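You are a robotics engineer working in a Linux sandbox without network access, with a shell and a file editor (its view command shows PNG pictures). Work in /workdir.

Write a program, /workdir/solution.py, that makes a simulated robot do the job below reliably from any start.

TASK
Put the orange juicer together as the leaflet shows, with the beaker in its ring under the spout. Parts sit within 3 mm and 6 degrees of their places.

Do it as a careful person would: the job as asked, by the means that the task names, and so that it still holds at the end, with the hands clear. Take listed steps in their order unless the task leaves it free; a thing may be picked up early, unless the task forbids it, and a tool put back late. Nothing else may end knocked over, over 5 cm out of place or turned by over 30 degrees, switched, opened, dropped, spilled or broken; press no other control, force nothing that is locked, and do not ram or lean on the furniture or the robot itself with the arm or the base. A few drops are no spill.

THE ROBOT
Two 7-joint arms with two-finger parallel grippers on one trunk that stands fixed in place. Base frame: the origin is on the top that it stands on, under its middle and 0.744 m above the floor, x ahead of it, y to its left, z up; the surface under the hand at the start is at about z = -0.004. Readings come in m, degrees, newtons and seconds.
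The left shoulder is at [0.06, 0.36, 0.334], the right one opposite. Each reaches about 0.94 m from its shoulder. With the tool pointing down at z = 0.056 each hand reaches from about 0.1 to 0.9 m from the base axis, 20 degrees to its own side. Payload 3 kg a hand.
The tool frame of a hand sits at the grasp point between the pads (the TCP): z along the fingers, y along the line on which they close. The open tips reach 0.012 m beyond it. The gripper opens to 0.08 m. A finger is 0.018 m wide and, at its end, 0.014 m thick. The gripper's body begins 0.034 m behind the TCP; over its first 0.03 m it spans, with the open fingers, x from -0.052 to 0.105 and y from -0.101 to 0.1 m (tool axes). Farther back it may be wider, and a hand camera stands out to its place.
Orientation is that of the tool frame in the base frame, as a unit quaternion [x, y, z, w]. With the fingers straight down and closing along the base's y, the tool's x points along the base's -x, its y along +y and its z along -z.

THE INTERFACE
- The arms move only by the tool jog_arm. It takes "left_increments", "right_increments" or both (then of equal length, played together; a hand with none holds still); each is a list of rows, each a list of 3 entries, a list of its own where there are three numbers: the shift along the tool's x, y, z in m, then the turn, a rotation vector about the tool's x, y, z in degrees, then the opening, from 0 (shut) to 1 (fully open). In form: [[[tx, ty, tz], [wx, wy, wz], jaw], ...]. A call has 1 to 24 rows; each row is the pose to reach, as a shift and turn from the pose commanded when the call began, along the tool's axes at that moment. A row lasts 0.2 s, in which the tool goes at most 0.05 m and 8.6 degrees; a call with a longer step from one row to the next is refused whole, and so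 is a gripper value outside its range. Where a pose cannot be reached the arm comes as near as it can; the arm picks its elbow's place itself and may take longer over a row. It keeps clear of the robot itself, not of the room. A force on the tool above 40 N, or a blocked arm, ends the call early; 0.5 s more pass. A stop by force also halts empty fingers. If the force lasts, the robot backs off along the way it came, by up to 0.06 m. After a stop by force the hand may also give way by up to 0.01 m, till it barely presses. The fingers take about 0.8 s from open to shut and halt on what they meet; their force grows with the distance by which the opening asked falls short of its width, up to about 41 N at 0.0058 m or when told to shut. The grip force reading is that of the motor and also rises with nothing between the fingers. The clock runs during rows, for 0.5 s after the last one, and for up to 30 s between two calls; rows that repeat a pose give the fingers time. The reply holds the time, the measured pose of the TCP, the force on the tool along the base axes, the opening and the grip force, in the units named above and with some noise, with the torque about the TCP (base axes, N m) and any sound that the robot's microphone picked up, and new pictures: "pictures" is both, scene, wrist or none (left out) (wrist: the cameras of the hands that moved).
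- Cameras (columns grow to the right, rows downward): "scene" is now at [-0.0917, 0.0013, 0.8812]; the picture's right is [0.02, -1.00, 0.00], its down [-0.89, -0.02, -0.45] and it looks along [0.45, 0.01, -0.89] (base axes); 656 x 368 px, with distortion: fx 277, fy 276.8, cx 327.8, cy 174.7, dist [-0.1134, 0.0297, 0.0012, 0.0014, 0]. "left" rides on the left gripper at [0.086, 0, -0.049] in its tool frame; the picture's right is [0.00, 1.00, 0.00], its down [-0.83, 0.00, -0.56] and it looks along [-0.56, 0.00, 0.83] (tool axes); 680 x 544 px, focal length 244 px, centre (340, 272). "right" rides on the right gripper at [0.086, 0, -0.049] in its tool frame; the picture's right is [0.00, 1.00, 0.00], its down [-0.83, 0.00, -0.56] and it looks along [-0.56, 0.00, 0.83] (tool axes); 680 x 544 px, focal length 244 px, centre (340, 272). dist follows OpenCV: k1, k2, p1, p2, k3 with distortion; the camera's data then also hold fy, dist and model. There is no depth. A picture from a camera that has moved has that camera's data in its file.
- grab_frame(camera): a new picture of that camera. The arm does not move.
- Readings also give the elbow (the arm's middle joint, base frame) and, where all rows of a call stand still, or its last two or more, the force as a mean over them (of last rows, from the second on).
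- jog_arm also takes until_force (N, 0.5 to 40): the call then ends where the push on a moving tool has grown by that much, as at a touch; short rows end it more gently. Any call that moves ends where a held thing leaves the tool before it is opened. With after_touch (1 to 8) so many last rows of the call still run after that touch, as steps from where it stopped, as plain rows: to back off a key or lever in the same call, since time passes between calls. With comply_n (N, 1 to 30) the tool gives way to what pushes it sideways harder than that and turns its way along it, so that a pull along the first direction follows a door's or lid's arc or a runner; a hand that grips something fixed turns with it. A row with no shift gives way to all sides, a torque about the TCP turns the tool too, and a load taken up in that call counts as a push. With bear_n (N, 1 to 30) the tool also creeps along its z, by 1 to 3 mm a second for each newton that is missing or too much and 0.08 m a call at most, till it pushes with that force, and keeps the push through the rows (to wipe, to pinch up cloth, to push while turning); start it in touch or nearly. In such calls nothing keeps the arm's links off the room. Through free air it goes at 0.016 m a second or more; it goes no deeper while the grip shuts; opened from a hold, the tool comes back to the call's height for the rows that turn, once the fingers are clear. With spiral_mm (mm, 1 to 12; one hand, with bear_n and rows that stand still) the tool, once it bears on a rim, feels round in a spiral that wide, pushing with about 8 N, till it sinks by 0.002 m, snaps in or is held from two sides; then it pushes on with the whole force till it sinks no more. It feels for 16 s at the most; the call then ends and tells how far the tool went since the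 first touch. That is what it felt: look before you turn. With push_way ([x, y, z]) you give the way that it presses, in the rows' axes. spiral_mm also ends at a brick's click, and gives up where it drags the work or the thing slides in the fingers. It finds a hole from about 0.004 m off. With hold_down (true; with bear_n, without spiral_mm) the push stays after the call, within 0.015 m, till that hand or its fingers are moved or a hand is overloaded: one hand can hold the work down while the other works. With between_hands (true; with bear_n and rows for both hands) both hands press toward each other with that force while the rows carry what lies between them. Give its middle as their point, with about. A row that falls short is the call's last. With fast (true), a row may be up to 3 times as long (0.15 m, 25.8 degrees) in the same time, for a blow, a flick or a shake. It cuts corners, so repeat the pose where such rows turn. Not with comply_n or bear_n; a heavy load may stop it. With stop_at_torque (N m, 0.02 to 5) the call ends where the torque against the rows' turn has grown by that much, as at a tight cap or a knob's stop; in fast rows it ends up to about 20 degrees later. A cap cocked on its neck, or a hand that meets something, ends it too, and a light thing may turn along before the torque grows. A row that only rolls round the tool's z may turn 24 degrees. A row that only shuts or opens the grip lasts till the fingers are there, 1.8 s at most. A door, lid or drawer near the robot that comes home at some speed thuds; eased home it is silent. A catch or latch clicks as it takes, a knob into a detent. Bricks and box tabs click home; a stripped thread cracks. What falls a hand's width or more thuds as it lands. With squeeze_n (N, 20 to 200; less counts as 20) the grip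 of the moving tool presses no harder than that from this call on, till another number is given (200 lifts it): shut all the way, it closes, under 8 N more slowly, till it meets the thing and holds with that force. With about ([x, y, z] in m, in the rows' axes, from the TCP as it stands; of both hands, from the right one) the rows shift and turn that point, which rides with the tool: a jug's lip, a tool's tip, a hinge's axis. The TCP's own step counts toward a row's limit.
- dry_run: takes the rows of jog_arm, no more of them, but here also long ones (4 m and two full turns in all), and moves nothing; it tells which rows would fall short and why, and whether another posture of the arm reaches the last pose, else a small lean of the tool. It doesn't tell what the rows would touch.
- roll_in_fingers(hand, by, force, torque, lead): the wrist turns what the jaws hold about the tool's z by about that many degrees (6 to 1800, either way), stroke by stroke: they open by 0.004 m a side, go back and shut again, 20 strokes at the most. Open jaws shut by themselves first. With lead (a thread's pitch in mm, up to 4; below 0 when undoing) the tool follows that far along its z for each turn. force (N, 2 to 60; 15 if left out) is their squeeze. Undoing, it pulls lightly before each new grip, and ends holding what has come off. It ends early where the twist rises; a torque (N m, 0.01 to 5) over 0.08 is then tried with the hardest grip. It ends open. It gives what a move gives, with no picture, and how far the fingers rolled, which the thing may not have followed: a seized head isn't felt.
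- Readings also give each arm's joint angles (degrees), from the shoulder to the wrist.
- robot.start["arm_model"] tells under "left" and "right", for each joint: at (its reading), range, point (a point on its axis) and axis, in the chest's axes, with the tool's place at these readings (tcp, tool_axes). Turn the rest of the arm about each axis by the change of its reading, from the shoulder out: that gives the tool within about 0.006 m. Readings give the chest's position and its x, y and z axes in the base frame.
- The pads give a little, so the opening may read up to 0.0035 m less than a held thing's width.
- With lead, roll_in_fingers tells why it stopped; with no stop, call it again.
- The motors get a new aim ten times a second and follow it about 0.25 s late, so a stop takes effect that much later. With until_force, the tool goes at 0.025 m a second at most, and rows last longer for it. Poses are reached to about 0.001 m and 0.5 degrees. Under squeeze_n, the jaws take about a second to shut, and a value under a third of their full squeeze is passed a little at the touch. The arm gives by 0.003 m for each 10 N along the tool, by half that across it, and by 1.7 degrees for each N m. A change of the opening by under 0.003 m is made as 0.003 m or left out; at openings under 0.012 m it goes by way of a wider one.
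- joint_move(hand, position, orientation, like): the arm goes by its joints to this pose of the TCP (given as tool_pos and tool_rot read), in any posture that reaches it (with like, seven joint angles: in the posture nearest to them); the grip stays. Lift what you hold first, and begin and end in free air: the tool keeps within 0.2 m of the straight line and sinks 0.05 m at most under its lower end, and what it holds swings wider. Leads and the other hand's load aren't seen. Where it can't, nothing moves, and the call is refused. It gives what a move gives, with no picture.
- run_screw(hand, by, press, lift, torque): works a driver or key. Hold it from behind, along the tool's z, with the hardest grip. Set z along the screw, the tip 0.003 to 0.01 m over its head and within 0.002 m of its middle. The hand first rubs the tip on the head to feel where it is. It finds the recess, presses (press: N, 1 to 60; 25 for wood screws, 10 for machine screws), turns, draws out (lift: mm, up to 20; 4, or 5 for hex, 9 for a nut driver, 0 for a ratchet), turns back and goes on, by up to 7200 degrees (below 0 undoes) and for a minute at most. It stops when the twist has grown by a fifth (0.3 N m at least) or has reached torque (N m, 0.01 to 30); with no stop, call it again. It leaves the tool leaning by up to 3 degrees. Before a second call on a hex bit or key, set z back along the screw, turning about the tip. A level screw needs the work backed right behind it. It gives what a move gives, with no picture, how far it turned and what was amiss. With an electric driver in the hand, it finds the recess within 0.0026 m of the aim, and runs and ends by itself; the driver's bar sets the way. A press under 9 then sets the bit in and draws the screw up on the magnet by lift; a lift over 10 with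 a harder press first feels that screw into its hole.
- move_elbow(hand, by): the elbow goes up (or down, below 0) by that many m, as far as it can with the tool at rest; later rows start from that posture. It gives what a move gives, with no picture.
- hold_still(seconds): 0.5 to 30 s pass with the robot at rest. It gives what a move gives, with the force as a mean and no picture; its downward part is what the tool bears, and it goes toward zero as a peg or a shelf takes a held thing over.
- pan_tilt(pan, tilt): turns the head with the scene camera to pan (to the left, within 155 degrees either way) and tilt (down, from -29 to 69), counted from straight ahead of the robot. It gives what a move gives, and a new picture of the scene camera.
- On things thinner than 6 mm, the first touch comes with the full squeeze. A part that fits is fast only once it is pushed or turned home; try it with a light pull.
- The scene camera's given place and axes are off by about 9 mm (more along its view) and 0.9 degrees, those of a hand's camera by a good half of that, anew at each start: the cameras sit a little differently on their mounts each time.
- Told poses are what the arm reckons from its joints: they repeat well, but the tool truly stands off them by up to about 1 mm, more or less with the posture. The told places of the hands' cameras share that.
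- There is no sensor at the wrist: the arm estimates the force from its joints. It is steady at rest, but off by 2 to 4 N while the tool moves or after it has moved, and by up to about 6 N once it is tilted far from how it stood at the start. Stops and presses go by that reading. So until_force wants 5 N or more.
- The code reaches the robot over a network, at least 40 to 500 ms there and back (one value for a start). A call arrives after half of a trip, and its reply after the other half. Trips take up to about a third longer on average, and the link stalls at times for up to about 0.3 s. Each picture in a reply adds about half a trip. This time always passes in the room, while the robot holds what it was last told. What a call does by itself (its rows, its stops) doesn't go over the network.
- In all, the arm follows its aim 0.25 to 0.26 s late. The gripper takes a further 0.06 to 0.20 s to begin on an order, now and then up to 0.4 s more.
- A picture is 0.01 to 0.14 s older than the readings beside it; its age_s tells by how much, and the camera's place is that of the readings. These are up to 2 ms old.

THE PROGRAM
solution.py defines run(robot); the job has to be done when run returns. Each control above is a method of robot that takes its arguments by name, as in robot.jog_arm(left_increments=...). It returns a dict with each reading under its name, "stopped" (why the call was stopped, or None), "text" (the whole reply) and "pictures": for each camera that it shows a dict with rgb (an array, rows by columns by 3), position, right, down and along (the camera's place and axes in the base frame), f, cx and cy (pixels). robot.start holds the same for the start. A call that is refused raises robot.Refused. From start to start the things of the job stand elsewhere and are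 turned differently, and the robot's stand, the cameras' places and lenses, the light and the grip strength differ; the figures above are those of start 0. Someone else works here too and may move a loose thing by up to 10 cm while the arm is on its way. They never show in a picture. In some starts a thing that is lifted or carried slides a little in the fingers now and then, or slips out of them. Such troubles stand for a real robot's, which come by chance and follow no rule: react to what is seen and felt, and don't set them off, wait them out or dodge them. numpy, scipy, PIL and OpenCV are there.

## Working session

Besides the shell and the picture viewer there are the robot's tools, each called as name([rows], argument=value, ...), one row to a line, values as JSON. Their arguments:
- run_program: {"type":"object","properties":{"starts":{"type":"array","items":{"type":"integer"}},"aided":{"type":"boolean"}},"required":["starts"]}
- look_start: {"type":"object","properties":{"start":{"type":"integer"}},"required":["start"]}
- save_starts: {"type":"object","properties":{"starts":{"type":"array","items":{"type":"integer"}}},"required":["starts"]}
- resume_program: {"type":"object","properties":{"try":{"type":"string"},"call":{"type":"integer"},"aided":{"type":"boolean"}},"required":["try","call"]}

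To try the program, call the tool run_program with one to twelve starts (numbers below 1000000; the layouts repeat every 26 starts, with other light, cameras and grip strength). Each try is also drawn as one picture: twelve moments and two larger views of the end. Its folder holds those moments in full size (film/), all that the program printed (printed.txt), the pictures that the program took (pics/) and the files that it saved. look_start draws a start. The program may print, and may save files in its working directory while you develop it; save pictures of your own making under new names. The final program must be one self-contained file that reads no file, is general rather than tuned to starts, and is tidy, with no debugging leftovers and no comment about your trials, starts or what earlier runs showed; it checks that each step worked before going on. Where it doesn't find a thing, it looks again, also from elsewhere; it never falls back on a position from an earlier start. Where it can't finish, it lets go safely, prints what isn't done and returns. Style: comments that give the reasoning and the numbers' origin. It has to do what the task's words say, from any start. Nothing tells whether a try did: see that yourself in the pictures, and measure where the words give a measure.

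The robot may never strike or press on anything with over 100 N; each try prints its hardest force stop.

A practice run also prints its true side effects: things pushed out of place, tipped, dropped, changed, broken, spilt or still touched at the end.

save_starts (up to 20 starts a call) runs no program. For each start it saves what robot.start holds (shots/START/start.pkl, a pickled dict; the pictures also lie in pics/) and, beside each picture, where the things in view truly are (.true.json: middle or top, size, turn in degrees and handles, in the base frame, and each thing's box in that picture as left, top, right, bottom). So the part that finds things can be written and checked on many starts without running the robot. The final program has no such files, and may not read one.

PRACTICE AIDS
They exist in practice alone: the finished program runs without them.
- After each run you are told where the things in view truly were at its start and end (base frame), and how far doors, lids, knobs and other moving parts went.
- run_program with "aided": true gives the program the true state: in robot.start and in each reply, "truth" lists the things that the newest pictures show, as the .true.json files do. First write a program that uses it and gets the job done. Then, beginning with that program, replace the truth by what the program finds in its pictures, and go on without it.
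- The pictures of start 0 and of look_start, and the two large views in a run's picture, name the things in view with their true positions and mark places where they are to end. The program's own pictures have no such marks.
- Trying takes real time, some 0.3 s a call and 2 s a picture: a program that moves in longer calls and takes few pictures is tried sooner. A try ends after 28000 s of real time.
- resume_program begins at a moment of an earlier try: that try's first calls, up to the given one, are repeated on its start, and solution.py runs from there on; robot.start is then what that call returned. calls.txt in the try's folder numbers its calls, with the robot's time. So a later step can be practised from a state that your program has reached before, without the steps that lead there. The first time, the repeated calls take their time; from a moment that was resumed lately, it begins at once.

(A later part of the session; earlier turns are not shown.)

```bash
cd /workdir/dev && cat src/60_vision.py src/65_world.py
```

```text
# ---------------------------------------------------------------------------
# Seeing: shapes are searched for, and then fitted to, the edges in calibrated pictures
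# ---------------------------------------------------------------------------
@dataclass
class Body:
    shape: Shape
    frame: np.ndarray


def sampled(image, pixels):
    """The image's values at pixel positions (rows, columns, 2)."""
    return cv2.remap(image, pixels.astype(np.float32, copy=False), None, cv2.INTER_LINEAR)


class View:
    """A picture of a hand's camera. The arm's mount corrects where the camera is said to be."""
    PALM_ROW = 470  # the gripper's body may cover the picture below this row

    def __init__(self, arm, picture):
        self.arm, self.tool = arm, arm.tool
        axes = Rotation.from_matrix(np.array([picture[key] for key in ("right", "down", "along")]).T)
        self.told = pose(picture["position"], axes.as_matrix())
        self.focal = float(picture["f"])
        self.centre = np.float32([picture["cx"], picture["cy"]]) - 0.5  # counted from the first pixel's middle
        self.image = cv2.GaussianBlur(picture["rgb"].astype(np.float32), (0, 0), 0.7)
        self.fingers = [Body(FINGER, self.tool @ upright(0, 0, 0, turn) @ pose((0, arm.width / 2, 0)))
                        for turn in (0, 180)]
        self.foreground = list(self.fingers)  # and what they hold
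        across, down = (cv2.Scharr(self.image, -1, *order, scale=1 / 32) for order in ((1, 0), (0, 1)))
        energy = (across ** 2 + down ** 2).sum(2)
        self.grain = max(float(np.sqrt(np.median(energy))), 0.7)
        # Each edge's direction as a vector at twice its angle; it has length 1 at any edge well above the grain.
        self.directions = (np.dstack([(across ** 2 - down ** 2).sum(2), 2 * (across * down).sum(2)])
                           / (energy + (2.5 * self.grain) ** 2)[..., None])
        self.open = np.zeros(energy.shape, np.uint8)
        self.open[2:self.PALM_ROW, 2:-2] = 1

    @property
    def frame(self):
        return self.told @ self.arm.mount

    def pixels(self, local):
        """Where points given in the camera's axes lie in the picture."""
        return local[..., :2] * (self.focal / np.maximum(local[..., 2:], 0.01)) + self.centre

    def shows(self, pixels):
        column, row = pixels[..., 0], pixels[..., 1]
        return (column > 3) & (column < self.image.shape[1] - 4) & (row > 3) & (row < self.PALM_ROW)

    def without(self, bodies):
        """The same view with the foreground and some bodies blanked out, which leaves the rest of the table."""
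        view = copy(self)
        view.open, view.foreground = self.open.copy(), []
        for body in list(bodies) + self.foreground:
            for corners in body.shape.corners:
                pixels = self.pixels(placed(inverse(self.frame) @ body.frame, corners))
                cv2.fillConvexPoly(view.open, cv2.convexHull(pixels.round().astype(np.int32)), 0)
        view.open = cv2.erode(view.open, np.ones((5, 5), np.uint8))
        return view

    def outline(self, body, others=()):
        """The visible edge pieces of a body: their points in the camera's axes, their normals
        in the picture, and weights that grow with their lengths there."""
        edges, camera = body.shape.edges, self.frame
        to_camera = inverse(camera) @ body.frame
        eye = inverse(to_camera)[:3, 3]
        front = (np.einsum("nkj,nj->nk", edges["faces"], eye - edges["point"]) > 0).sum(1)
        weight = np.where(front == 1, np.where(edges["clear"], np.maximum(edges["crease"], 0.5), 1),
                          edges["crease"] * ((front == 2) | edges["clear"]))
        edges, weight = edges[weight > 0], weight[weight > 0]
        local = placed(to_camera, edges["point"])
        along = self.pixels(local + edges["along"] @ to_camera[:3, :3].T) - self.pixels(local)
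        seen = np.flatnonzero(local[:, Z] > 0.03)
        lifted = edges["point"] + 0.0006 * unit(edges["faces"].sum(1))  # clear of the edge's own solid
        for other in [body] + [other for other in others if other is not body]:
            to_other = inverse(other.frame) @ body.frame
            seen = seen[~other.shape.hides(placed(to_other, lifted[seen]), placed(to_other, eye))]
        weight = weight * np.minimum(np.linalg.norm(along, axis=1), 8)
        return local[seen], unit(along[seen] @ [[0, 1], [-1, 0]]), weight[seen]

    def nearest_edges(self, pixels, normals, reach):
        """How far along its normal an edge lies from each pixel, and how sure (0 to 1) that is.

        All edges within about the reach have a say, the nearer and clearer ones more.
        """
        steps = 0.5 * np.arange(-int(5 * reach) - 3, int(5 * reach) + 4)
        line = pixels[:, None] + steps[:, None] * normals[:, None]
        aside = 1.2 * normals[:, None] @ [[0, 1], [-1, 0]]
        left, middle, right = (sampled(self.image, line + k * aside) for k in (-1, 0, 1))
        colours = (left + middle + right) / 3
        slope = np.linalg.norm(colours[:, 2:] - colours[:, :-2], axis=2)
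        askew = np.linalg.norm(left - right, axis=2)[:, 2:-2] / 2.4
        before, here, after = slope[:, :-2], slope[:, 1:-1], slope[:, 2:]
        offsets = steps[2:-2] + np.clip(0.25 * (before - after) / np.minimum(before - 2 * here + after, -1e-6), -0.3, 0.3)
        clearness = (here > before) * (here >= after) * here ** 2 / (here ** 2 + (3 * self.grain) ** 2 + (2.5 * askew) ** 2)
        says = clearness ** 2 * np.exp(-0.5 * (offsets / reach) ** 2)
        return (says * offsets).sum(1) / (says.sum(1) + 1e-9), says.max(1)

    def equations(self, body, others, reach):
        """Weighted rows (slopes by a twist of the camera's axes, miss in pixels) for a body's edges."""
        local, normals, weight = self.outline(body, list(others) + self.foreground)
        inside = self.shows(self.pixels(local))
        local, normals, weight = local[inside], normals[inside], weight[inside]
        if not len(local):
            return np.zeros((0, 6)), np.zeros(0), np.zeros(2)
        miss, sure = self.nearest_edges(self.pixels(local), normals, reach)
        slope = np.c_[normals, -(normals * local[:, :2]).sum(1) / local[:, Z]] * self.focal / local[:, 2:]
        # Neighbouring pieces share their errors: 6 pixels of edge count as one measurement.
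        root = np.sqrt(weight / 6 * sure) / reach
        return np.c_[slope, np.cross(local, slope)] * root[:, None], miss * root, np.array([weight @ sure, weight.sum()])


def twist_change(frame):
    """The matrix that turns a twist along a frame's own axes into one along its parent's."""
    axes = frame[:3, :3]
    return np.block([[axes, np.cross(frame[:3, 3], axes.T).T], [np.zeros((3, 3)), axes]])


def leeway(aside, up, lean, turn):
    """Standard deviations of a twist, from metres and degrees."""
    return np.array([aside, aside, up, *np.radians([lean, lean, turn])])


MOUNT_ERROR = leeway(0.0035, 0.006, 0.4, 0.4)  # from the data sheet; z is along the view
REACHES = (2.5, 2.0, 1.5, 1.5, 1.0, 1.0, 0.7, 0.7, 0.7)  # pixels, from one round of a fit to the next


def fit(views, bodies, others, pivot, sigmas, reaches=REACHES):
    """Move bodies as one onto the edges in the views, by a twist of the pivot that stays within the sigmas.

    Returns the pivot's new frame and the share of the visible outline that lies on edges.
    """
    now = pivot
    for reach in reaches:
        normal, pull, tally = np.diag(sigmas ** -2.0), -twist_between(pivot, now) / sigmas ** 2, 0
        for view in views:
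            for body in bodies:
                slopes, miss, found = view.equations(body, list(others) + list(bodies), reach)
                slopes = slopes @ twist_change(inverse(view.frame) @ now)
                normal, pull, tally = normal + slopes.T @ slopes, pull + slopes.T @ miss, tally + found
        moved = nudged(now, np.linalg.solve(normal, pull))
        for body in bodies:
            body.frame = moved @ inverse(now) @ body.frame
        now = moved
    return now, tally[0] / (tally[1] + 30)


def calibrate(arm, views, bodies, reaches):
    """Fit the camera's mount, the table's height and the bodies' places on it, all at once.

    Views from all round tell the mount's turn and its shift across the tool; the finger tips
    tell its shift along the tool.
    """
    prior = np.concatenate([MOUNT_ERROR, [0.01], np.tile([0.05, 0.05, 0.5], len(bodies))]) ** -2.0
    for reach in reaches:
        normal, pull = np.diag(prior), np.zeros(len(prior))
        pull[:6] = -twist_between(np.eye(4), arm.mount) * prior[:6]
        for view in views:
            for k, body in enumerate(bodies + view.fingers):
                slopes, miss, _ = view.equations(body, bodies, reach)
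                rows = np.zeros((len(miss), len(prior)))
                rows[:, :6] = -slopes
                if k < len(bodies):
                    own = slopes @ twist_change(inverse(view.frame) @ body.frame)
                    rows[:, [7 + 3 * k, 8 + 3 * k, 6, 9 + 3 * k]] = own[:, [0, 1, 2, 5]]
                normal, pull = normal + rows.T @ rows, pull + rows.T @ miss
        step = np.linalg.solve(normal, pull)
        arm.mount = nudged(arm.mount, step[:6])
        for body, (x, y, turn) in zip(bodies, step[7:].reshape(-1, 3)):
            body.frame = body.frame @ upright(x, y, step[6], np.degrees(turn))


def scan(views, shape, frames, shifts, others=(), blur=1.5):
    """Scores (frames, shifts), from 0 to about 1, of how well the views show the shape so placed.

    The outline is worked out once for each frame, so the shifts have to be a few centimetres at most.
    """
    total, seen = np.zeros((2, len(frames), len(shifts)))
    for view in views:
        directions = cv2.GaussianBlur(view.directions * view.open[..., None], (0, 0), blur) * float(np.hypot(1, blur / 1.5))
        moves = (shifts @ view.frame[:3, :3]).astype(np.float32)
        for k, frame in enumerate(frames):
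            local, normals, weight = view.outline(Body(shape, frame), list(others) + view.foreground)
            if len(local) < 3:
                continue
            chosen = np.searchsorted(np.cumsum(weight), (np.arange(SCAN_SAMPLES) + 0.5) / SCAN_SAMPLES * weight.sum())
            pixels = view.pixels(local[chosen].astype(np.float32) + moves[:, None])
            wanted = np.c_[normals[:, 0] ** 2 - normals[:, 1] ** 2, 2 * normals.prod(1)][chosen]
            share = np.sqrt(weight.sum()) / SCAN_SAMPLES
            total[k] += share * (sampled(directions, pixels).reshape(len(shifts), -1) @ np.float32(wanted.ravel()))
            seen[k] += share * sampled(view.open, pixels).sum(1)
    return total / (seen + 2 + len(views))


SCAN_SAMPLES = 64


def score_at(views, shape, frame, others=()):
    return scan(views, shape, [frame], np.zeros((1, 3)), others, blur=1)[0, 0]


def grid(half, step, heights=(0.0,)):
    """Shifts over a square."""
    line = step * np.arange(-round(half / step), round(half / step) + 1)
    return np.stack(np.meshgrid(line, line, heights), -1).reshape(-1, 3)


def best_places(views, shape, frames, shifts, others=(), blur=1.5, count=1, free=None):
    """The best few (score, frame) pairs of a scan, at least 0.015 m apart and where free allows."""
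    scores = scan(views, shape, frames, shifts, others, blur)
    places = np.array(frames)[:, None, :3, 3] + shifts
    if free:
        scores[~free(places)] = -1
    found = []
    for _ in range(count):
        k, i = np.unravel_index(scores.argmax(), scores.shape)
        found.append((scores[k, i], shifted(frames[k], shifts[i])))
        scores[np.linalg.norm(places - places[k, i], axis=2) < 0.015] = -1
    return found


def mount_from_fingers(views):
    """A first guess of a camera's mount: the shift that brings the finger tips onto their edges."""
    shifts = grid(0.0096, 0.0008, np.arange(-0.016, 0.016, 0.0012))
    scores = sum(scan([view], FINGER, [finger.frame for finger in view.fingers], shifts @ view.frame[:3, :3].T).sum(0)
                 for view in views)
    return pose(-shifts[scores.argmax()])


# ---------------------------------------------------------------------------
# The juicer, and what is known of where its parts are
# ---------------------------------------------------------------------------
@dataclass(frozen=True)
class Part:
    name: str
    seat: np.ndarray  # its place in the base's frame
    entry: float  # the height over its seat at which the fit begins
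    lift: float  # a height over its seat at which it clears all that is below
    grip: float  # the height over its foot at which the jaws take it
    opening: float
    width: float  # what the jaws read when they hold it


PARTS = {part.name: part for part in (  # in the leaflet's order; step 1 is the base itself
    Part("beaker", raised(RING, 0.0103), 0.006, 0.115, 0.070, 0.076, 0.057),
    Part("spindle", pose(0.100 * UP), 0.016, 0.055, 0.055, 0.04, 0.012),
    Part("bowl", pose(0.1003 * UP), 0.017, 0.095, 0.039, 0.03, 0.004),
    Part("strainer", pose(0.122 * UP), 0.048, 0.08, 0.018, 0.055, 0.031),
    Part("lemon cone", pose(0.138 * UP), 0.032, 0.06, 0.017, 0.06, 0.041),
    Part("orange cone", pose(0.141 * UP), 0.04, 0.07, 0.023, 0.075, 0.056),
    Part("cover", pose(0.137 * UP), 0.009, 0.085, 0.083, 0.05, 0.025))}
BASE = Part("base", np.eye(4), 0, 0.07, 0.1145, 0.05, 0.024)  # drawn along by its boss, should it stand in the way
PERIODS = {"base": 360, "bowl": 360, "leaflet": 360, "holder": 90, "spindle": 60}  # the rest is round
IN_HOLDER = pose(0.005 * UP)  # where the spindle waits

# The room that each thing takes up: (y, half x, half y, border, bottom, top) of upright prisms, in mm.
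BULK = {
    "base": [(-40, 46, 86, 20, 0, 16), (0, 0, 0, 64, 0, 55), (0, 0, 0, 61, 0, 101), (0, 0, 0, 14, 0, 116),
             (-67, 16, 10, 0, 90, 113)],
    "beaker": [(0, 0, 0, 29, 0, 75)],
    "spindle": [(0, 0, 0, 7, 0, 70)],
    "holder": [(0, 30, 30, 0, 0, 24)],
    "bowl": [(0, 0, 0, 68, 0, 45), (-83, 10, 16, 0, 0, 12)],
    "strainer": [(0, 0, 0, 63, 0, 11), (0, 0, 0, 16, 0, 16)],
    "lemon cone": [(0, 0, 0, 27, 0, 3), (0, 0, 0, 21, 0, 28), (0, 0, 0, 15, 0, 43)],
    "orange cone": [(0, 0, 0, 29, 0, 33), (0, 0, 0, 22, 0, 54)],
    "cover": [(0, 0, 0, 69, 0, 12), (0, 0, 0, 62, 0, 55), (0, 0, 0, 50, 0, 66), (0, 0, 0, 13, 0, 88)],
}
WALL_FOOT = lines(((0, -600, 0), (0, 600, 0)), step=15)
ON_TABLE = leeway(0.003, 1e-6, 1e-4, 2.5)  # a thing that stands can only slide and turn
TABLE_TILES = [(x, y) for x in np.arange(0, 0.71, 0.1) for y in np.arange(-0.5, 0.61, 0.1)]  # the arms' reach


def bulk(name, frame):
    if name == "leaflet":  # the board, the table under it, and the leg that props it up
        return [prism(frame @ BOARD, 0.21, 0.003, 0, 0, 0.3), prism(frame, 0.21, 0.09, 0, 0, 0.015),
                prism(frame @ pose((0, 0.096, 0), rot(X, 9)), 0.21, 0.003, 0, 0, 0.268)]
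    return [prism(frame @ pose((0, MM * y, 0)), *MM * np.array(sizes)) for y, *sizes in BULK[name]]


def balls_round(name, frame=np.eye(4)):
    """Small balls all over a thing's edges, about 0.02 m apart."""
    points = SHAPES[name].edges["point"]
    points = points[np.unique((points / 0.02).round(), axis=0, return_index=True)[1]]
    return np.c_[placed(frame, points), np.full(len(points), 0.005)]


def turned(frame, yaw):
    """The frame turned about the vertical through its origin."""
    return pose(frame[:3, 3], rot(Z, yaw) @ frame[:3, :3])


class World:
    SEEN = 0.3  # bare table and other things score up to about 0.25 in a scan, the thing itself 0.45 or more

    def __init__(self):
        self.bodies = {}
        self.installed = []
        self.table = -0.004
        self.wall = None

    def frame(self, name):
        return self.bodies[name].frame

    def seat(self, part):
        """Where a part belongs. The cover goes into the bowl, which has 2 mm of play on the base."""
        seat = self.frame("base") @ part.seat
        if part.name == "cover":
            seat[:2, 3] = self.frame("bowl")[:2, 3]
        return upright(*seat[:3, 3], yaw_of(seat))

    def group(self, name):
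        """A thing with all that it carries."""
        if name == "base":
            return [name] + self.installed
        if name == "holder" and {name, "spindle"} <= set(self.bodies) and np.linalg.norm(
                (inverse(self.frame(name) @ IN_HOLDER) @ self.frame("spindle"))[:3, 3]) < 0.006:
            return [name, "spindle"]
        return [name]

    def carrier(self, name):
        """The thing by which another is best found."""
        return "holder" if name in self.group("holder") else name

    def stacked_at(self, frame):
        """The parts that the fingers reach into or over at a place."""
        return [name for name in PARTS if name in self.bodies and apart(self.frame(name), frame) < 0.01]

    def others(self, names):
        return [body for name, body in self.bodies.items() if name not in names]

    def things(self, without=()):
        return [piece for name, body in self.bodies.items() if name not in without for piece in bulk(name, body.frame)]

    def wall_prism(self):
        return prism(self.wall @ pose((0.495, 0, 0)), 0.5, 2, 0, 0, 1.5)

    def room(self):
        """Table, wall and the sides of the work place. Until they are found, a safe guess of all that may stand there."""
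        sides = [prism(upright(0, y, 0), 2, 0.5, 0, 0, 1.5) for y in (-1.5, 1.5)]
        if self.wall is None:
            return sides + [prism(np.eye(4), 2, 2, 0, -0.1, 0.2), prism(upright(1.06, 0, 0), 0.5, 2, 0, 0, 1.5),
                            prism(upright(0.7, 0.3, 0), 0.2, 0.5, 0, 0, 0.28)]
        return sides + [prism(np.eye(4), 2, 2, 0, -0.1, self.table - 0.003),
                        self.wall_prism(),
                        prism(upright(0, -1.2, 0), 2, 0.53, 0, 0, 0.1)]  # what lies on the next table

    def room_round(self, name, frames):
        """How far a thing would be from all else, at each of some frames."""
        rest = self.things(self.group(name)) + TRUNK + [self.wall_prism()]
        return ball_clearance(rest, frames[:, :3, 3], frames[:, :3, :3], balls_round(name)).min(1)

    def shape(self, name):
        """The shape of a thing with all that it carries."""
        shape = SHAPES[name]
        for carried in self.group(name)[1:]:
            shape += SHAPES[carried].at(inverse(self.frame(name)) @ self.frame(carried))
        return shape

    def put(self, name, frame):
        for carried in self.group(name)[1:]:
            self.bodies[carried].frame = frame @ inverse(self.frame(name)) @ self.frame(carried)
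        self.bodies[name] = Body(SHAPES[name], frame)

    def refine(self, name, views, frame):
        """(score, frame) of the best fit close to a frame."""
        shape, others = self.shape(name), self.others(self.group(name))
        turns = range(-30, 30, 5) if name == "spindle" else (-2, 0, 2) if name in PERIODS else (0,)
        frame = best_places(views, shape, [turned(frame, turn) for turn in turns], grid(0.004, 0.0008), others)[0][1]
        frame = fit(views, [Body(shape, frame)], others, frame, ON_TABLE)[0]
        return score_at(views, shape, frame, others), frame

    def search(self, name, views, tiles, heights=(0.0,)):
        """(score, frame) of the best place for an upright thing on the free parts of some tiles of the table.

        Where a thing has a round body, that is found first, and then its yaw by the rest of it.
        """
        shape, group = self.shape(name), self.group(name)
        others, taken, is_round = self.others(group), self.things(group) + [(frame, (*size[:4], -0.025)) for frame, size in TRUNK], shape.edges["round"]
        body, yaws = (shape.only(is_round), [0]) if is_round.any() else (shape, range(0, PERIODS[name], 23))
        radius = MM * max(max(row[1], row[3]) for row in BULK[name])
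        places = best_places([view.without(others) for view in views], body,
                             [upright(x, y, self.table, yaw) for x, y in tiles for yaw in yaws],
                             grid(0.048, 0.004), blur=1.5 + (len(heights) > 1), count=3,
                             free=lambda places: gaps(taken, places + 0.008 * UP).min(-1) > radius - 0.01)
        found = []
        for _, frame in places:
            frame = best_places(views, body, [frame], grid(0.006, 0.0015, heights), others)[0][1]
            if name in PERIODS:
                frames = [turned(frame, yaw) for yaw in range(0, PERIODS[name], 3)]
                frame = best_places(views, shape.only(~is_round), frames, grid(0, 1), others)[0][1]
            found.append(self.refine(name, views, frame))
        return max(found, key=lambda pair: pair[0])

    def follow(self, name, views, tiles=None):
        """Find a thing where it was or, since someone may have moved it, nearby. False if it isn't seen."""
        score, frame = self.refine(name, views, self.frame(name))
        if score < 0.7:
            other_score, other_frame = self.search(name, views, tiles or grid(0.1, 0.1)[:, :2] + frame[:2, 3])
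            if other_score > max(1.25 * score, self.SEEN + 0.1):
                score, frame = other_score, other_frame
        if score > self.SEEN:
            self.put(name, frame)
        return score > self.SEEN

    def in_plain_view(self, name, view):
        body = Body(self.shape(name), self.frame(name))
        local, _, weight = view.outline(body, self.others(self.group(name)) + view.foreground)
        return weight @ view.shows(view.pixels(local)) > 0.7 * view.outline(body)[2].sum()

    def find_surroundings(self, views):
        """The leaflet stands at the back and faces the robot; the wall meets the table behind everything."""
        leaflet = SHAPES["leaflet"]
        frames = [upright(x, y, self.table, yaw) for x in (0.5, 0.7) for y in np.arange(-0.5, 0.61, 0.2)
                  for yaw in range(-122, -57, 4)]
        score, frame = max((best_places(views, leaflet, [turned(frame, yaw) for yaw in range(-3, 4)],
                                        grid(0.012, 0.002), blur=1)[0]
                            for _, frame in best_places(views, leaflet, frames, grid(0.1, 0.008), blur=2.5, count=12)),
                           key=lambda pair: pair[0])
        if score < 0.5:
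            raise Trouble("the leaflet is not to be seen")
        self.put("leaflet", frame)
        frames = [upright(x, 0, self.table, yaw) for x in (0.55, 0.65, 0.75, 0.85) for yaw in np.arange(-27, 27.1, 0.75)]
        score, wall = best_places(views, WALL_FOOT, frames, np.outer(np.arange(-0.05, 0.05, 0.003), (1, 0, 0)),
                                  self.others(()), blur=2)[0]
        if score < self.SEEN:
            raise Trouble("the wall is not to be seen")
        return wall

    def calibrate(self, views, reaches):
        """Calibrate each hand's camera on all that has been found; the arms agree on the table's height."""
        heights = []
        for arm in dict.fromkeys(view.arm for view in views):
            bodies = [body for name, body in self.bodies.items() if name != "leaflet"]
            calibrate(arm, [view for view in views if view.arm is arm], bodies, reaches)
            heights.append(self.frame("base")[2, 3])
        self.table = np.mean(heights)
        for body in self.bodies.values():
            body.frame = raised(body.frame, self.table - heights[-1])

    def discover(self, views):
        """Find everything, large things first, so that their edges don't pass for small ones."""
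        self.bodies = {}
        for arm in dict.fromkeys(view.arm for view in views):
            arm.mount = mount_from_fingers([view for view in views if view.arm is arm])
        score, base = self.search("base", views, TABLE_TILES, heights=np.arange(-0.012, 0.013, 0.003))
        if score < self.SEEN:
            raise Trouble("the base is not to be seen")
        self.put("base", base)
        self.calibrate(views, (3, 3) + REACHES)
        wall = self.find_surroundings(views)
        for name in ("bowl", "strainer", "cover", "orange cone", "lemon cone", "holder", "beaker"):
            score, frame = self.search(name, views, TABLE_TILES)
            if score < self.SEEN:
                raise Trouble(f"the {name} is not to be seen")
            self.put(name, frame)
        self.calibrate(views, REACHES[2:])
        self.put("spindle", self.frame("holder") @ IN_HOLDER)
        self.wall = wall
```

```bash
cd /workdir/dev && cat src/68_plans.py src/70_mover.py src/75_fitter.py
```

```text
# ---------------------------------------------------------------------------
# Grips, and the ways to a part and to its seat. Costs are in points; an easy way has about one.
# ---------------------------------------------------------------------------
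HOVER = 0.07  # from this height over a grip, the camera sees the part and all within 0.1 m of it
BOWL_WALL = 0.0665  # radius of the middle of the wall
# Turns, one after the other, by which a keyed part feels for its fit. The steps are smaller than the
# play; the lemon cone's hexagonal hole can't be seen, so its steps cover all 60 degrees.
FEELING_TURNS = {"lemon cone": (8, 8, 8, 6, -38, -8, -8), "spindle": (5, -10, 15, -20), "bowl": (2.5, -5, 7.5, -10)}


def downward(yaw, pitch=0.0):
    return rot(Z, yaw) @ FINGERS_DOWN @ rot(Y, pitch)


def grips(part, pitch):
    """Tool poses in the part's frame. The bowl is too wide for the jaws, so they take its wall, away from the spout."""
    corner = np.abs(rot(Y, pitch)[Z]) @ (0.009, 0, 0.012)  # how far a finger tip reaches below the TCP
    height = part.grip + corner - 0.012
    if part.name == "bowl":
        return [upright(0, 0, 0, bearing) @ pose((0, BOWL_WALL, height), downward(flip, pitch))
                for bearing in range(-135, 136, 15) for flip in (0, 180)]
    if part.name == "base":
        return [pose(height * UP, downward(yaw, pitch)) for yaw in range(30, 360, 60)]
    return [pose(height * UP, downward(90, pitch))]


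def alike(part, frame):
    """Frames in which the part fills the same room."""
    return [frame @ upright(0, 0, 0, turn) for turn in range(0, 360, PERIODS.get(part.name, 5))]


def ways_to_pick(part, frame, grip):
    """The spout tells the bowl's yaw, so it should point to the camera's side, where the wall doesn't hide it."""
    cost = 0.5 * (1 + grip[Y, X]) * (part.name == "bowl")
    if part.name == "base":  # the pads should push it, and not draw it along by friction
        cost = 2 * abs(unit(part.seat[:3, 3]) @ grip[:3, X])
    return [([raised(same @ grip, HOVER), same @ grip], cost) for same in alike(part, frame)]


def way_in(part, seat):
    """From the seat to the place over it. The beaker comes from outside, since the fork all but touches its rim."""
    return part.lift * UP - 0.012 * seat[:3, Y] * (part.name == "beaker")


def ways_to_seat(part, seat, grip):
    """The ring tells the base's yaw, so it should lie on the camera's side, where the part doesn't hide it."""
    tools = [same @ grip for same in alike(part, seat)]
    return [([shifted(tool, way_in(part, seat)), tool], 0.3 * (1 + tool[:3, X] @ seat[:3, Y])) for tool in tools]


def swept_balls(part, grip):
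    """Balls round the room that the hand needs to turn a part in its seat and to let go."""
    hand, turns = hand_balls(part.opening), np.cumsum((0,) + FEELING_TURNS.get(part.name, ()))
    return np.vstack([np.c_[placed(inverse(grip) @ upright(0, 0, 0, turn) @ grip, hand[:, :3]), hand[:, 3]]
                      for turn in {turns.min(), 0, turns.max()}])


def palm_fits(tool, prisms):
    """Whether the hand's body stays off the parts that its fingers reach into; their bulk is a little generous."""
    return ball_clearance(prisms, tool[:3, 3], tool[:3, :3], HAND_BALLS).min() > 0


# ---------------------------------------------------------------------------
# Getting about and looking
# ---------------------------------------------------------------------------
PARK = np.array([-130.0, -8, 0, 132, 0, 56, 0])  # the hand hangs beside the table, out of the other arm's way
CARRY_HEIGHT = 0.13  # clears the base, the tallest thing that someone may move into the way
SURVEY_HEIGHT = 0.31  # clears the finished juicer and the leaflet
MOVED = 0.008  # a thing that is this far from where it was last seen has been moved


class Mover(Arm):
    """An arm that gets about without touching anything, and looks at things."""

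    def __init__(self, link, side, world):
        super().__init__(link, side)
        self.world, self.other = world, None
        self.rng = np.random.default_rng(0)

    def obstacles(self, without=(), parked=False):
        return (TRUNK + arm_prisms(self.other.side, PARK if parked else self.other.joints)
                + self.world.room() + self.world.things(without))

    @property
    def balls(self):
        return hand_balls(self.width, self.part and balls_round(self.part.name, inverse(self.grip)))

    def advance(self, joints):
        """Go toward a posture; True on arrival.

        The robot refuses some clear joint moves: long ones with a load, and those that begin or
        end close to its body. Then the arm goes part of the way, by a short jog if need be.
        """
        start, tool = self.joints, tool_pose(self.side, joints)
        if not any(self.hop(start + share * (joints - start)) for share in (1, 0.6, 0.3)):
            share = 1 / max(1, np.abs(joints - start).max() / 20, np.linalg.norm((tool - self.tool)[:3, 3]) / 0.06)
            self.slide(tool_pose(self.side, start + share * (joints - start)), until_force=15)
        return self.is_at(tool, 0.006) and np.abs(self.joints - joints).max() < 15

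    def travel(self, goal):
        """Go to a posture through free air, with a new route whenever the arm ends up elsewhere than planned."""
        for _ in range(10):
            start = self.joints
            hops = Router(self.side, start, goal, self.obstacles(), self.balls, CARRY_HEIGHT, 60, self.rng).route()
            if hops is None or all(map(self.advance, hops)) or np.abs(self.joints - start).max() < 1:
                break
        return self.is_at(tool_pose(self.side, goal), 0.006)

    def go(self, ways, without=(), hand=None):
        """Go to the beginning of the best of some ways that the robot agrees to; False if there is none."""
        hand = self.balls if hand is None else hand
        return any(self.travel(approach.joints) and (len(approach.tools) == 1 or self.can_slide(approach.tools[1:]))
                   for approach in find_approaches(self.side, ways, self.obstacles(without), hand, self.joints, count=4))

    def move(self, tool, **options):
        """A straight move that has to arrive."""
        stopped = self.slide(tool, **options)
        if not self.is_at(tool):
            raise Trouble(f"the {self.side} hand did not arrive: {stopped or 'out of reach'}")

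    def rise(self, height):
        self.slide(raised(self.tool, height))

    def park(self):
        if not self.is_at(tool_pose(self.side, PARK), 0.02) and not self.travel(PARK):
            raise Trouble(f"the {self.side} arm finds no way to the side")

    def look(self):
        """A picture is a little older than its readings, so the arm comes to rest first."""
        self.call("hold_still", seconds=0.5)
        view = View(self, self.call("grab_frame", camera=self.side)["pictures"][self.side])
        if self.part:
            self.measure_grip(view)
            view.foreground.append(Body(SHAPES[self.part.name], self.held))
        return view

    def measure_grip(self, view):
        """Between flat pads a part can slide along them and swing about the line of closing, and little else."""
        shape, tool = SHAPES[self.part.name], self.tool
        swings = [tool @ pose(axes=rot(Y, angle)) @ inverse(self.grip) for angle in range(-16, 17, 2)]
        slides = grid(0.012, 0.001)[:, [0, 2, 1]]
        slides = slides[np.abs(slides[:, X]) < 0.0045] @ tool[:3, :3].T
        loose = self.part.name == "bowl"
        sigmas = np.array([0.0015, 0.0004, 0.0007, *np.radians([0.5 + 1.5 * loose, 1.5, 0.5 + loose])])
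        sigmas *= 0.15 if self.part.name == "spindle" else 1
        fits = []
        for trust, frame in ((1.25, self.held), (1, best_places([view], shape, swings, slides, blur=2)[0][1])):
            body = Body(shape, frame)
            fit([view], [body], (), tool, sigmas)
            fits.append((trust * score_at([view], shape, body.frame), body.frame))
        self.grip = inverse(max(fits, key=lambda pair: pair[0])[1]) @ tool
        return fits

    def look_round(self, x, y):
        """Views of a place from four sides. The hand's own place varies too, or the calibration couldn't tell its yaw."""
        views, sign = [], np.sign(SHOULDER[self.side][Y])
        for yaw, back in ((90, -0.05), (0, 0.0), (-90, 0.05), (180, 0.0)):
            axes = downward(sign * yaw, 10)
            ways = [([pose((x, y, SURVEY_HEIGHT) + back * axes[:, X] * (1, 1, 0) + shift, axes)], 30 * np.linalg.norm(shift))
                    for shift in grid(0.12, 0.06, (0, 0.06))]
            if self.go(ways):
                views.append(self.look())
        return views

    def has_stayed(self, name, views):
        """Look at a thing once more, and add the picture to the views. False if it has been moved."""
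        world, view = self.world, self.look()
        before, carrier = world.frame(name), world.carrier(name)
        for neighbour in list(world.bodies):
            if (neighbour not in world.installed + [carrier, "leaflet", "spindle"]
                    and apart(world.frame(neighbour), before) < 0.25 and world.in_plain_view(neighbour, view)):
                world.follow(neighbour, [view])
        if not world.follow(carrier, [view]):
            self.rise(0.05)
            around = self.look_round(*before[:2, 3])
            if not (around and world.follow(carrier, around)):
                raise Trouble(f"the {name} is not where it was")
            return False
        if apart(world.frame(name), before) > MOVED:
            return False
        views.append(view)
        for thing in dict.fromkeys((carrier, name)):
            world.put(thing, world.refine(thing, views, world.frame(thing))[1])
        return True


# ---------------------------------------------------------------------------
# Picking parts up and fitting them
# ---------------------------------------------------------------------------
SQUEEZE = 40  # N; all parts are rigid
TOUCH = 7  # N; the force reading is off by up to 4 N in motion
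PRESS = 12  # N; the parts are loose fits
SEATED = 0.002  # a part that misses its seat stays at least 0.003 m too high


class Fitter(Mover):
    """An arm that handles the parts."""

    def cost_to_pick(self, part, grip):
        frame = self.world.frame(part.name)
        if not palm_fits(grip, bulk(part.name, np.eye(4))):
            return np.inf
        found = find_approaches(self.side, ways_to_pick(part, frame, grip),
                                self.obstacles([part.name] + self.world.stacked_at(frame), parked=True),
                                hand_balls(part.opening), PARK)
        return found[0].cost if found else np.inf

    def cost_to_fit(self, part, grip):
        seat = self.world.seat(part)
        below = self.world.stacked_at(seat)
        if "bowl" in below and part.name != "bowl" and not palm_fits(seat @ grip, bulk("bowl", self.world.frame("bowl"))[:1]):
            return np.inf
        found = find_approaches(self.side, ways_to_seat(part, seat, grip), self.obstacles([part.name] + below, parked=True),
                                swept_balls(part, grip), PARK)
        return found[0].cost if found else np.inf

    def facing(self, part, frame, grip):
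        """Of the frames in which the part fills the same room, the one that takes the least turn of the hand."""
        turn = yaw_of(inverse(frame) @ self.tool @ inverse(grip))
        return frame @ upright(0, 0, 0, turn - (wrapped(turn, PERIODS[part.name]) if part.name in PERIODS else 0))

    def grasp(self, part, grip):
        """Shut the jaws on a part. False if it turned out to be elsewhere, which calls for a new plan."""
        world, name, views = self.world, part.name, []
        frame = world.frame(name)
        self.set_jaws(part.opening)
        if not self.go(ways_to_pick(part, frame, grip), [name] + world.stacked_at(frame)):
            raise Trouble(f"the {self.side} hand can't get to the {name}")
        clear = MM * max(row[-1] for row in BULK[name]) - part.grip + 0.02
        for height in (clear, 0, 0):
            if not self.has_stayed(name, views):
                self.rise(0.05 * bool(views))
                return False
            self.move(raised(self.facing(part, world.frame(name), grip) @ grip, height), until_force=10)
        frame = self.facing(part, world.frame(name), grip)
        self.set_jaws(0, squeeze_n=SQUEEZE)
        if abs(self.width - part.width) > 0.0012 + 0.04 * part.width:
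            width = self.width
            self.set_jaws(part.opening)
            raise Trouble(f"the jaws shut to {width:.4f} m on the {name}")
        slack = placed(inverse(frame @ grip), self.tool[:3, 3]) * (1, 0, 1)  # the jaws centre the part between them
        self.part, self.grip = part, grip @ pose(slack)
        return True

    def lift(self):
        del self.world.bodies[self.part.name]
        self.move(raised(self.tool, HOVER))
        self.look()

    def drag(self):
        """The base, at 2.4 kg, is too heavy to carry by its boss. The arm's spring takes most of its weight instead."""
        goal = self.world.seat(self.part) @ self.grip
        self.jog(self.rows([raised(self.tool, 0.007), raised(goal, 0.007), goal], 0.006))
        self.release(upright(*self.held[:2, 3], self.world.table, yaw_of(self.held)))
        self.has_stayed("base", [])

    def bring(self):
        """Carry the part to just over its seat, steering by pictures of both."""
        world, part = self.world, self.part
        for _ in range(4):
            seat = world.seat(part)
            if not self.go(ways_to_seat(part, seat, self.grip), world.stacked_at(seat), swept_balls(part, self.grip)):
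                raise Trouble(f"the {self.side} hand can't bring the {part.name} to its seat")
            views = []
            for gap in (0.012, 0.003):
                if not self.has_stayed("base", views):
                    self.rise(part.lift * bool(views))
                    break
                seat = world.seat(part)
                aside = way_in(part, seat) * (1, 1, 0) * (gap - 0.003) / 0.04
                self.move(shifted(self.facing(part, seat, self.grip) @ self.grip, aside + (part.entry + gap) * UP),
                          until_force=10)
            else:
                return
        raise Trouble("the base doesn't stay in its place")

    @property
    def height(self):
        """How far the held part is over its seat."""
        return self.held[Z, 3] - self.world.seat(self.part)[Z, 3]

    def lower(self, depth):
        self.slide(raised(self.tool, -depth - 0.008), step=0.01, until_force=TOUCH)

    def press(self, **options):
        self.stay(10, bear_n=PRESS, push_way=(-UP @ self.tool[:3, :3]).tolist(), **options)

    def insert(self):
        part = self.part
        for turn in (0,) + FEELING_TURNS.get(part.name, ()):
            if turn:
                self.rise(0.003)
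                self.slide(turned(self.held, turn) @ self.grip, stop_at_torque=0.4)
            self.lower(self.height)
            if self.height > SEATED and not (part.name == "lemon cone" and 0.024 < self.height < 0.0302):
                self.press(spiral_mm=3)
                self.lower(self.height)
            if self.height < SEATED:
                return self.press()
        raise Trouble(f"the {part.name} stays {self.height:.3f} m over its seat")

    def release(self, frame):
        part, self.part = self.part, None
        self.world.put(part.name, frame)
        self.set_jaws(part.opening)
        self.rise(HOVER)

    def fit_in(self):
        world, part = self.world, self.part
        for tries_left in (2, 1, 0):
            self.bring()
            try:
                self.insert()
                break
            except Trouble as trouble:
                if self.part:
                    self.rise(part.lift - self.height)
                if not (self.part and tries_left):
                    raise
                print(f"Trying again: {trouble}.")
        self.release(self.facing(part, world.seat(part), self.grip))
        world.installed.append(part.name)
        self.has_stayed("base", [])

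    def set_down(self):
        """Stand the held part on a roomy spot, by preference in the middle, where both hands reach."""
        world = self.world
        middle = np.array([0.33, 0, world.table])
        frames = np.array([upright(*middle + shift, yaw_of(self.held) + turn)
                           for shift in grid(0.3, 0.03) for turn in range(0, 360, 30)])
        room = world.room_round(self.part.name, frames)
        cost = 10 * np.linalg.norm(frames[:, :3, 3] - middle, axis=1) - 50 * np.minimum(room, 0.1)
        ways = [([raised(frames[k] @ self.grip, height) for height in (HOVER, 0.012)], cost[k])
                for k in np.argsort(cost)[:200] if room[k] > 0.01]
        if not self.go(ways):
            raise Trouble(f"there is no room to put the {self.part.name} down")
        self.lower(self.held[Z, 3] - world.table)
        self.release(upright(*self.held[:2, 3], world.table, yaw_of(self.held)))
```

```bash
cd /workdir/dev && cat src/80_job.py tail.py ed.py rl.py vlib.py; ls; ls ../runs | tail -30
```

```text
# ---------------------------------------------------------------------------
# The job
# ---------------------------------------------------------------------------
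SURVEYS = (((0.37, 0.13),), ((0.27, 0.06), (0.36, 0.32)), ((0.33, 0.0), (0.25, 0.2), (0.3, 0.45)))  # for the left hand
ATTEMPTS = 10
DETOUR = 5  # points for putting a part down and taking it again
CRAMPED = 12  # points at which hand or arm has only a few millimetres to spare


@dataclass
class Plan:
    cost: float
    arm: Fitter = None
    grip: np.ndarray = None
    direct: bool = False  # whether that grip also serves at the seat


class Job:
    def __init__(self, robot):
        self.link, self.world = Link(robot), World()
        self.arms = left, right = [Fitter(self.link, side, self.world) for side in SIDES]
        left.other, right.other = right, left

    def survey(self, places):
        """Each hand in turn looks its half of the table over."""
        views = []
        for arm in self.arms:
            arm.other.park()
            arm.set_jaws(FULL_OPENING)
            for x, y in places:
                views += arm.look_round(x, y * np.sign(SHOULDER[arm.side][Y]))
        if not views:
            raise Trouble("the hands can't get over the table")
        return views

    def begin(self):
        """Draw the hands back from the wall, which isn't found yet, and look the table over."""
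        for arm in self.arms:
            arm.hop(np.array([arm.joints[0], -28, 0, 146, 0, 62, arm.joints[6]]))
        for places in SURVEYS:
            try:
                return self.world.discover(self.survey(places))
            except Trouble as trouble:
                print(f"Looking again: {trouble}.")
        raise Trouble("not everything was found")

    def plan(self, part, failed=()):
        """The best hand and grip for a part. The hand leans only as far as it has to, and shuns what has failed."""
        direct = detour = Plan(np.inf)
        least_to_fit = np.inf
        for lean in range(0, 91, 5):
            for arm in self.arms:
                for grip in (grip for pitch in {lean, -lean} for grip in grips(part, pitch)):
                    extra = lean / 12 + 0.5 * bool(lean) + sum(
                        3 * np.exp(-2 * np.linalg.norm(twist_between(grip, plan.grip))) for plan in failed if plan.arm is arm)
                    to_pick = arm.cost_to_pick(part, grip)
                    to_fit = arm.cost_to_fit(part, grip)
                    least_to_fit = min(least_to_fit, to_fit + extra + DETOUR)
                    if to_pick + to_fit + extra < direct.cost:
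                        direct = Plan(to_pick + to_fit + extra, arm, grip, True)
                    if to_pick + extra < detour.cost:
                        detour = Plan(to_pick + extra, arm, grip)
            best = min(direct, replace(detour, cost=detour.cost + least_to_fit), key=lambda plan: plan.cost)
            if best.cost < 3.5 + lean / 7:
                break
        return best

    def foresee(self, part, base):
        """The cost of a part's plan once its turn has come, with the base at some frame."""
        world, kept = self.world, self.world.bodies
        world.bodies = {name: copy(body) for name, body in kept.items()}
        world.put("base", base)
        for name in list(PARTS)[:list(PARTS).index(part.name)]:
            world.put(name, world.seat(PARTS[name]))
        cost = self.plan(part).cost
        world.bodies = kept
        return cost

    def make_room(self):
        """Think the whole job through. If the base stands where it leaves a hand no room, draw it aside."""
        world, base = self.world, self.world.frame("base")
        cramped = [part for part in PARTS.values() if part.name not in world.installed and self.foresee(part, base) > CRAMPED]
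        if not cramped:
            return
        steps = [pose(length * rot(Z, bearing)[:, X]) for length in (0.05, 0.1) for bearing in range(0, 360, 30)]
        rooms = [world.room_round("base", np.array(in_steps([base, base @ step], 0.02)[1:])) for step in steps]
        for k in np.argsort([-room[-1] for room in rooms])[:10]:
            if rooms[k].min() > 0.01 and all(self.foresee(part, base @ steps[k]) < CRAMPED for part in cramped):
                task = replace(BASE, seat=steps[k])
                plan = self.plan(task)
                if plan.direct:
                    plan.arm.other.park()
                    return plan.arm.drag() if plan.arm.grasp(task, plan.grip) else self.make_room()

    def find_fallen(self, arm, slip):
        world = self.world
        arm.set_jaws(FULL_OPENING)
        views = arm.look_round(*slip.frame[:2, 3])
        world.put(slip.name, upright(*slip.frame[:2, 3], world.table, yaw_of(slip.frame)))
        if not world.follow(slip.name, views):
            raise Trouble(f"the {slip.name} is lost")

    def handle(self, part):
        """Fit a part into its seat, or stand the base on a roomier spot."""
        failed = []
        for _ in range(ATTEMPTS):
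            if "spindle" not in self.world.installed:
                self.make_room()
            plan = self.plan(part, failed)
            arm = plan.arm
            if plan.cost == np.inf:
                raise Trouble(f"no hand reaches the {part.name} and its seat")
            try:
                arm.other.park()
                if not arm.grasp(part, plan.grip):
                    continue
                arm.lift()
                if plan.direct:
                    return arm.fit_in()
                arm.set_down()
                failed = []
            except Slip as slip:
                print(f"Trying again: {slip}.")
                arm.rise(0.1)
                self.find_fallen(arm, slip)
            except Trouble as trouble:
                print(f"Trying again: {trouble}.")
                failed.append(plan)
                arm.rise(0.05)
                if arm.part:
                    arm.set_down()
        raise Trouble(f"the {part.name} did not go in")


def run(robot):
    job = Job(robot)
    try:
        job.begin()
        for part in PARTS.values():
            job.handle(part)
        for arm in job.arms:
            arm.park()
        print("The juicer is put together.")
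    except Trouble as trouble:
        print(f"Not done: {trouble}.")


# ---- development only
import pickle,time,traceback
np.set_printoptions(precision=1,suppress=True,linewidth=200)
NAMES={'juicer base':'base','juice beaker':'beaker','drive spindle':'spindle','spindle holder':'holder','juicer bowl':'bowl','pulp strainer':'strainer','lemon cone':'lemon cone','orange cone':'orange cone','dust cover':'cover','leaflet':'leaflet'}
LOG=[]; TR={}; OUT=[]
def P(*a): OUT.append(f'[{len(LOG)-1}] '+' '.join(f'{x:.2f}' if isinstance(x,(float,np.floating)) else str(x) for x in a)); ECHO and print(OUT[-1],flush=True)
ECHO=False
def tfr(n):
    t=TR[n]; return upright(*t['centre'][:2],t['foot_top_z'][0],t['yaw'])@pose((0,{'base':0.04,'bowl':0.0155}.get(n,0),0))
def err(n,f):
    if n not in TR: return f'{f[:3,3]*1000} yaw {yaw_of(f):.1f} tilt {tilt_of(f):.1f}'
    return f"err {(f-tfr(n))[:3,3]*1000}"+(f" yaw {wrapped(yaw_of(f)-TR[n]['yaw'],PERIODS[n]):.1f}" if n in PERIODS else '')+(f" tilt {tilt_of(f):.1f}/{TR[n]['tilt']}" if tilt_of(f)>0.2 or TR[n]['tilt'] else '')
def note(c,a,r):
    LOG.append((c,a,r if isinstance(r,str) else {**r,'pictures':{k:{q:v for q,v in p.items() if q!='rgb'} for k,p in (r.get('pictures') or {}).items()}}))
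    if isinstance(r,str): return P('REFUSED',c,r[:150])
    for t in r.get('truth',[]) if c in('grab_frame','start') else []:
        if t['name'] in NAMES: TR[NAMES[t['name']]]=t
    if r.get('stopped') and 'as much as' not in r['stopped']: P('STOPPED',c,r['stopped'][:200])
    if 'spiral_mm' in a: P('spiral',[l[:160] for l in r['text'].split('\n') if not l.startswith(('left','right','chest','head','time','truth'))])
def wrap(cls,name,after,before=None):
    f=getattr(cls,name)
    def g(*a,**k):
        b=before(*a,**k) if before else None; r=f(*a,**k); after and after(r,b,*a,**k); return r
    setattr(cls,name,g)
_call=Link.call
def call(s,c,**a):
    try: r=_call(s,c,**a)
    except s.robot.Refused as e: note(c,a,str(e)); raise
    note(c,a,r); return r
Link.call=call
SC=[]
wrap(World,'refine',lambda r,b,*a,**k:SC.append(round(float(r[0]),2)))
def fol(r,b,w,n,v,*a,**k):
    d=apart(b,w.frame(n))*1000
    if n in CUR or d>5 or not r: P('   follow',n,len(v),r,SC[:],f'moved {d:.1f}',err(n,w.frame(n)))
CUR=['base','']
wrap(World,'follow',fol,lambda w,n,*a,**k:(SC.clear(),w.frame(n))[1])
wrap(World,'discover',lambda r,b,w,v:P('discover',len(v),w.table*1000,*[f'\n      {n} {err(n,w.frame(n))}' for n in w.bodies],[mm6(twist_between(np.eye(4),x.mount)) for x in dict.fromkeys(q.arm for q in v)]))
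def mm6(t): return np.r_[t[:3]*1000,np.degrees(t[3:])]
wrap(Mover,'measure_grip',lambda r,b,a,v:P('   grip',*[x[0] for x in r or []],'change',mm6(twist_between(np.eye(4),inverse(a.grip)@b)),'w',a.width*1000,err(a.part.name,a.held)),lambda a,v:a.grip)
wrap(Job,'plan',lambda r,b,j,p,*a:(CUR.__setitem__(1,p.name),P('PLAN',p.name,r.cost,r.arm and (r.arm.side,round(np.degrees(np.arcsin(r.grip[2,0]))),r.direct),'cpu',round(time.process_time()-b),'t',j.link.readings['time'])),lambda *a:time.process_time())
wrap(Fitter,'lower',lambda r,b,a,d:a.part and a.part is not BASE and P('   lower',(a.held-a.world.seat(a.part))[:3,3]*1000,'F',a.reading('force')))
wrap(Mover,'travel',lambda r,b,a,g:(not r or len(LOG)-b>3) and P('   travel',a.side,r,len(LOG)-b,g.round()),lambda *a:len(LOG))
wrap(Arm,'can_slide',lambda r,b,a,t:r or P('   CANNOT SLIDE',a.link.readings['text'][:300]))
_run=run; _print=print
def print(*a,**k):
    _print(*a,**k)
    if not k: OUT.append(f'[{len(LOG)-1}] >>> '+' '.join(map(str,a)))
def run(robot):
    note('start',{},robot.start)
    try: _run(robot)
    except Exception: print(traceback.format_exc()[-1200:])
    finally:
        P('END cpu',time.process_time()); pickle.dump(LOG,open('log.pkl','wb')); open('dev.txt','w').write('\n'.join(OUT)+'\n')
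def sub(f,a,b,n=1):
    f='/workdir/dev/'+f; s=open(f).read(); assert s.count(a)>=1,(f,a); assert n==0 or s.count(a)==1,('many',f,a); open(f,'w').write(s.replace(a,b))
def between(f,a,b,new):
    f='/workdir/dev/'+f; s=open(f).read(); i=s.index(a); j=s.index(b,i+1) if b else len(s); open(f,'w').write(s[:i]+new+s[j:])
G,K,C,A,S,V,W,PL,M,F,J=['src/'+x for x in ('10_geometry.py','20_kinematics.py','30_collision.py','40_arm.py','50_shapes.py','60_vision.py','65_world.py','68_plans.py','70_mover.py','75_fitter.py','80_job.py')]
# views and truths of a try, with the mounts that it printed
from vlib import *
import replay,re
class Try:
    def __init__(s,n):
        s.d=replay.folder(n); s.L=pickle.load(open(s.d+'/log.pkl','rb')); s.txt=open(s.d+'/dev.txt').read(); s.A={k:FakeArm(k) for k in SIDES}; s.n=n
        for k,m in zip(SIDES,re.findall(r'array\(\[(.*?)\]\)',s.txt)[:2]):
            t=np.array([float(x) for x in m.split(',')]); s.A[k].mount=nudged(np.eye(4),np.r_[t[:3]/1000,np.radians(t[3:])])
    def readings(s,i):
        R={}
        for c,a,r in s.L[:i+1]:
            if not isinstance(r,str): R.update(r)
        return R
    def truth(s,i):
        return truths([r for c,a,r in s.L[:i+1] if not isinstance(r,str)])
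    def view(s,i):
        cam=s.L[i][1]['camera']; e={**s.readings(i),**replay.reply(s.d,s.L,i)['pictures'][cam],'cam':cam}; v=mkview(e,s.A[cam]); v.i=i; return v
    def find(s,pat): return [int(m[1]) for m in re.finditer(r'\[(\d+)\].*'+pat,s.txt)]
    def grips(s,name):
        out=[]; cur=''
        for l in s.txt.split('\n'):
            if ' PLAN ' in l: cur=l
            if '  grip ' in l and 'PLAN '+name in cur: out.append(int(l[1:l.index(']')]))
        return out
import glob,pickle,time,sys
src=''.join(open(f).read() for f in sorted(glob.glob('/workdir/dev/src/[1-6]*.py')))
exec(compile(src,'src','exec'))
np.set_printoptions(precision=2,suppress=True,linewidth=200)
NAMES={'juicer base':'base','juice beaker':'beaker','drive spindle':'spindle','spindle holder':'holder','juicer bowl':'bowl','pulp strainer':'strainer','lemon cone':'lemon cone','orange cone':'orange cone','dust cover':'cover','leaflet':'leaflet'}
class FakeArm:
    def __init__(s,side): s.side=side; s.mount=np.eye(4)
def mkview(e,arm):
    sd=e['cam']; arm.tool=pose(e[sd+'_tool_pos'],Rotation.from_quat(e[sd+'_tool_rot']).as_matrix()); arm.width=e[sd+'_grip_width']
    v=View(arm,e); v.rgb=e['rgb']; v.e=e; return v
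def tframe(t):
    n=NAMES[t['name']]; z=t['foot_top_z'][0]
    return upright(*t['centre'][:2],z,t['yaw'])@pose((0,{'base':0.04,'bowl':0.0155}.get(n,0),0))
def truths(entries):
    T={}
    for e in entries:
        for t in e.get('truth',[]):
            if t['name'] in NAMES: T[NAMES[t['name']]]=tframe(t)
    if 'holder' in T: T['holder'][2,3]=T['base'][2,3] if 'base' in T else T['holder'][2,3]-0.005
    elif 'spindle' in T: T['holder']=raised(T['spindle'],-0.005)
    return T
def survey(n):
    L=pickle.load(open(glob.glob(f'/workdir/runs/01[56]_start{n}/log.pkl')[0],'rb')); A={s:FakeArm(s) for s in SIDES}
    return A,[mkview(e,A[e['cam']]) for e in L[1:]],truths(L)
STARTS=[26,27,28,29,30,32,34,35,37,41,45,47,49,51]
def overlay(v,bodies,others=(),size=400,whole=False,label=''):
    O=[v.outline(b,list(others)+list(bodies)+v.fingers) for b in bodies]
    U=np.vstack([v.pixels(o[0]) for o in O]); N=np.vstack([o[1] for o in O]); k=v.shows(U); U=U[k]; N=N[k]
    if whole or not len(U): c0=np.array([340,272.]); s=size/680
    else: c0=(U.min(0)+U.max(0))/2; s=min(size*0.88/max(np.ptp(U,axis=0).max(),1),7)
    M=np.array([[s,0,size/2-s*c0[0]],[0,s,size/2-s*c0[1]]]); im=cv2.warpAffine(v.rgb[...,::-1].copy(),M,(size,size),flags=cv2.INTER_CUBIC); im=((im/255.)**0.65*255).astype(np.uint8)
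    for u in U: cv2.circle(im,tuple(np.round((u*s+M[:,2])*8).astype(int)),7,(0,255,0),-1,cv2.LINE_AA,3)
    cv2.putText(im,label,(5,18),0,0.55,(0,255,255),1)
    return im
def show(ims,n=5,fn='/tmp/m.png'):
    ims=list(ims)
    while len(ims)%n: ims.append(ims[0]*0)
    cv2.imwrite(fn,np.vstack([np.hstack(ims[i:i+n]) for i in range(0,len(ims),n)]))
def mm6(t): return np.r_[t[:3]*1000,np.degrees(t[3:])]

def log13():
    return sum((pickle.load(open(f'/workdir/runs/{f}_start13/log.pkl','rb')) for f in ('010','013','014')),[])
anom.py
build.sh
c1.py
c2.py
c22.pkl
c3.py
calls.py
crop.py
e1.py
e2.py
e3.py
e4.py
ed.py
events.py
g1.py
g2.py
g3.py
geo.json
geo.py
gstate.pkl
h1.py
k1.py
k2.py
k3.py
k4.py
k5.py
k6.py
kin.py
meas.py
mont.py
p1.py
p2.py
p3.py
p4.py
parts_template.txt
pfit.py
probeE.pkl
replay.py
rl.py
s1.py
s2.py
src
src_ctx4
t1.py
t2.py
t3.py
t4.py
t5.py
t6.py
t7.py
t8.py
t9.py
tail.py
truths.pkl
truths.py
v1.py
v2.py
v3.py
v4.py
v5.py
v6.py
v7.py
v8.py
vlib.py
w1.py
walls0.pkl
walls1.pkl
x1.py
x2.py
x3.py
x4.py
x5.py
x6.py
x6b.py
x7.py
xaid.py
xgo.py
xkin.py
xlib.py
019_start58
019_start59
019_start60
019_start61
019_start62
019_start63
019_start64
020_start59
021_start0
021_start1
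021_start13
021_start22
022_start25
022_start8
023_start0
024_start25
024_start55
024_start60
025_start65
025_start66
025_start67
025_start68
025_start69
025_start70
025_start71
025_start72
025_start73
025_start74
025_start76
025_start77
```

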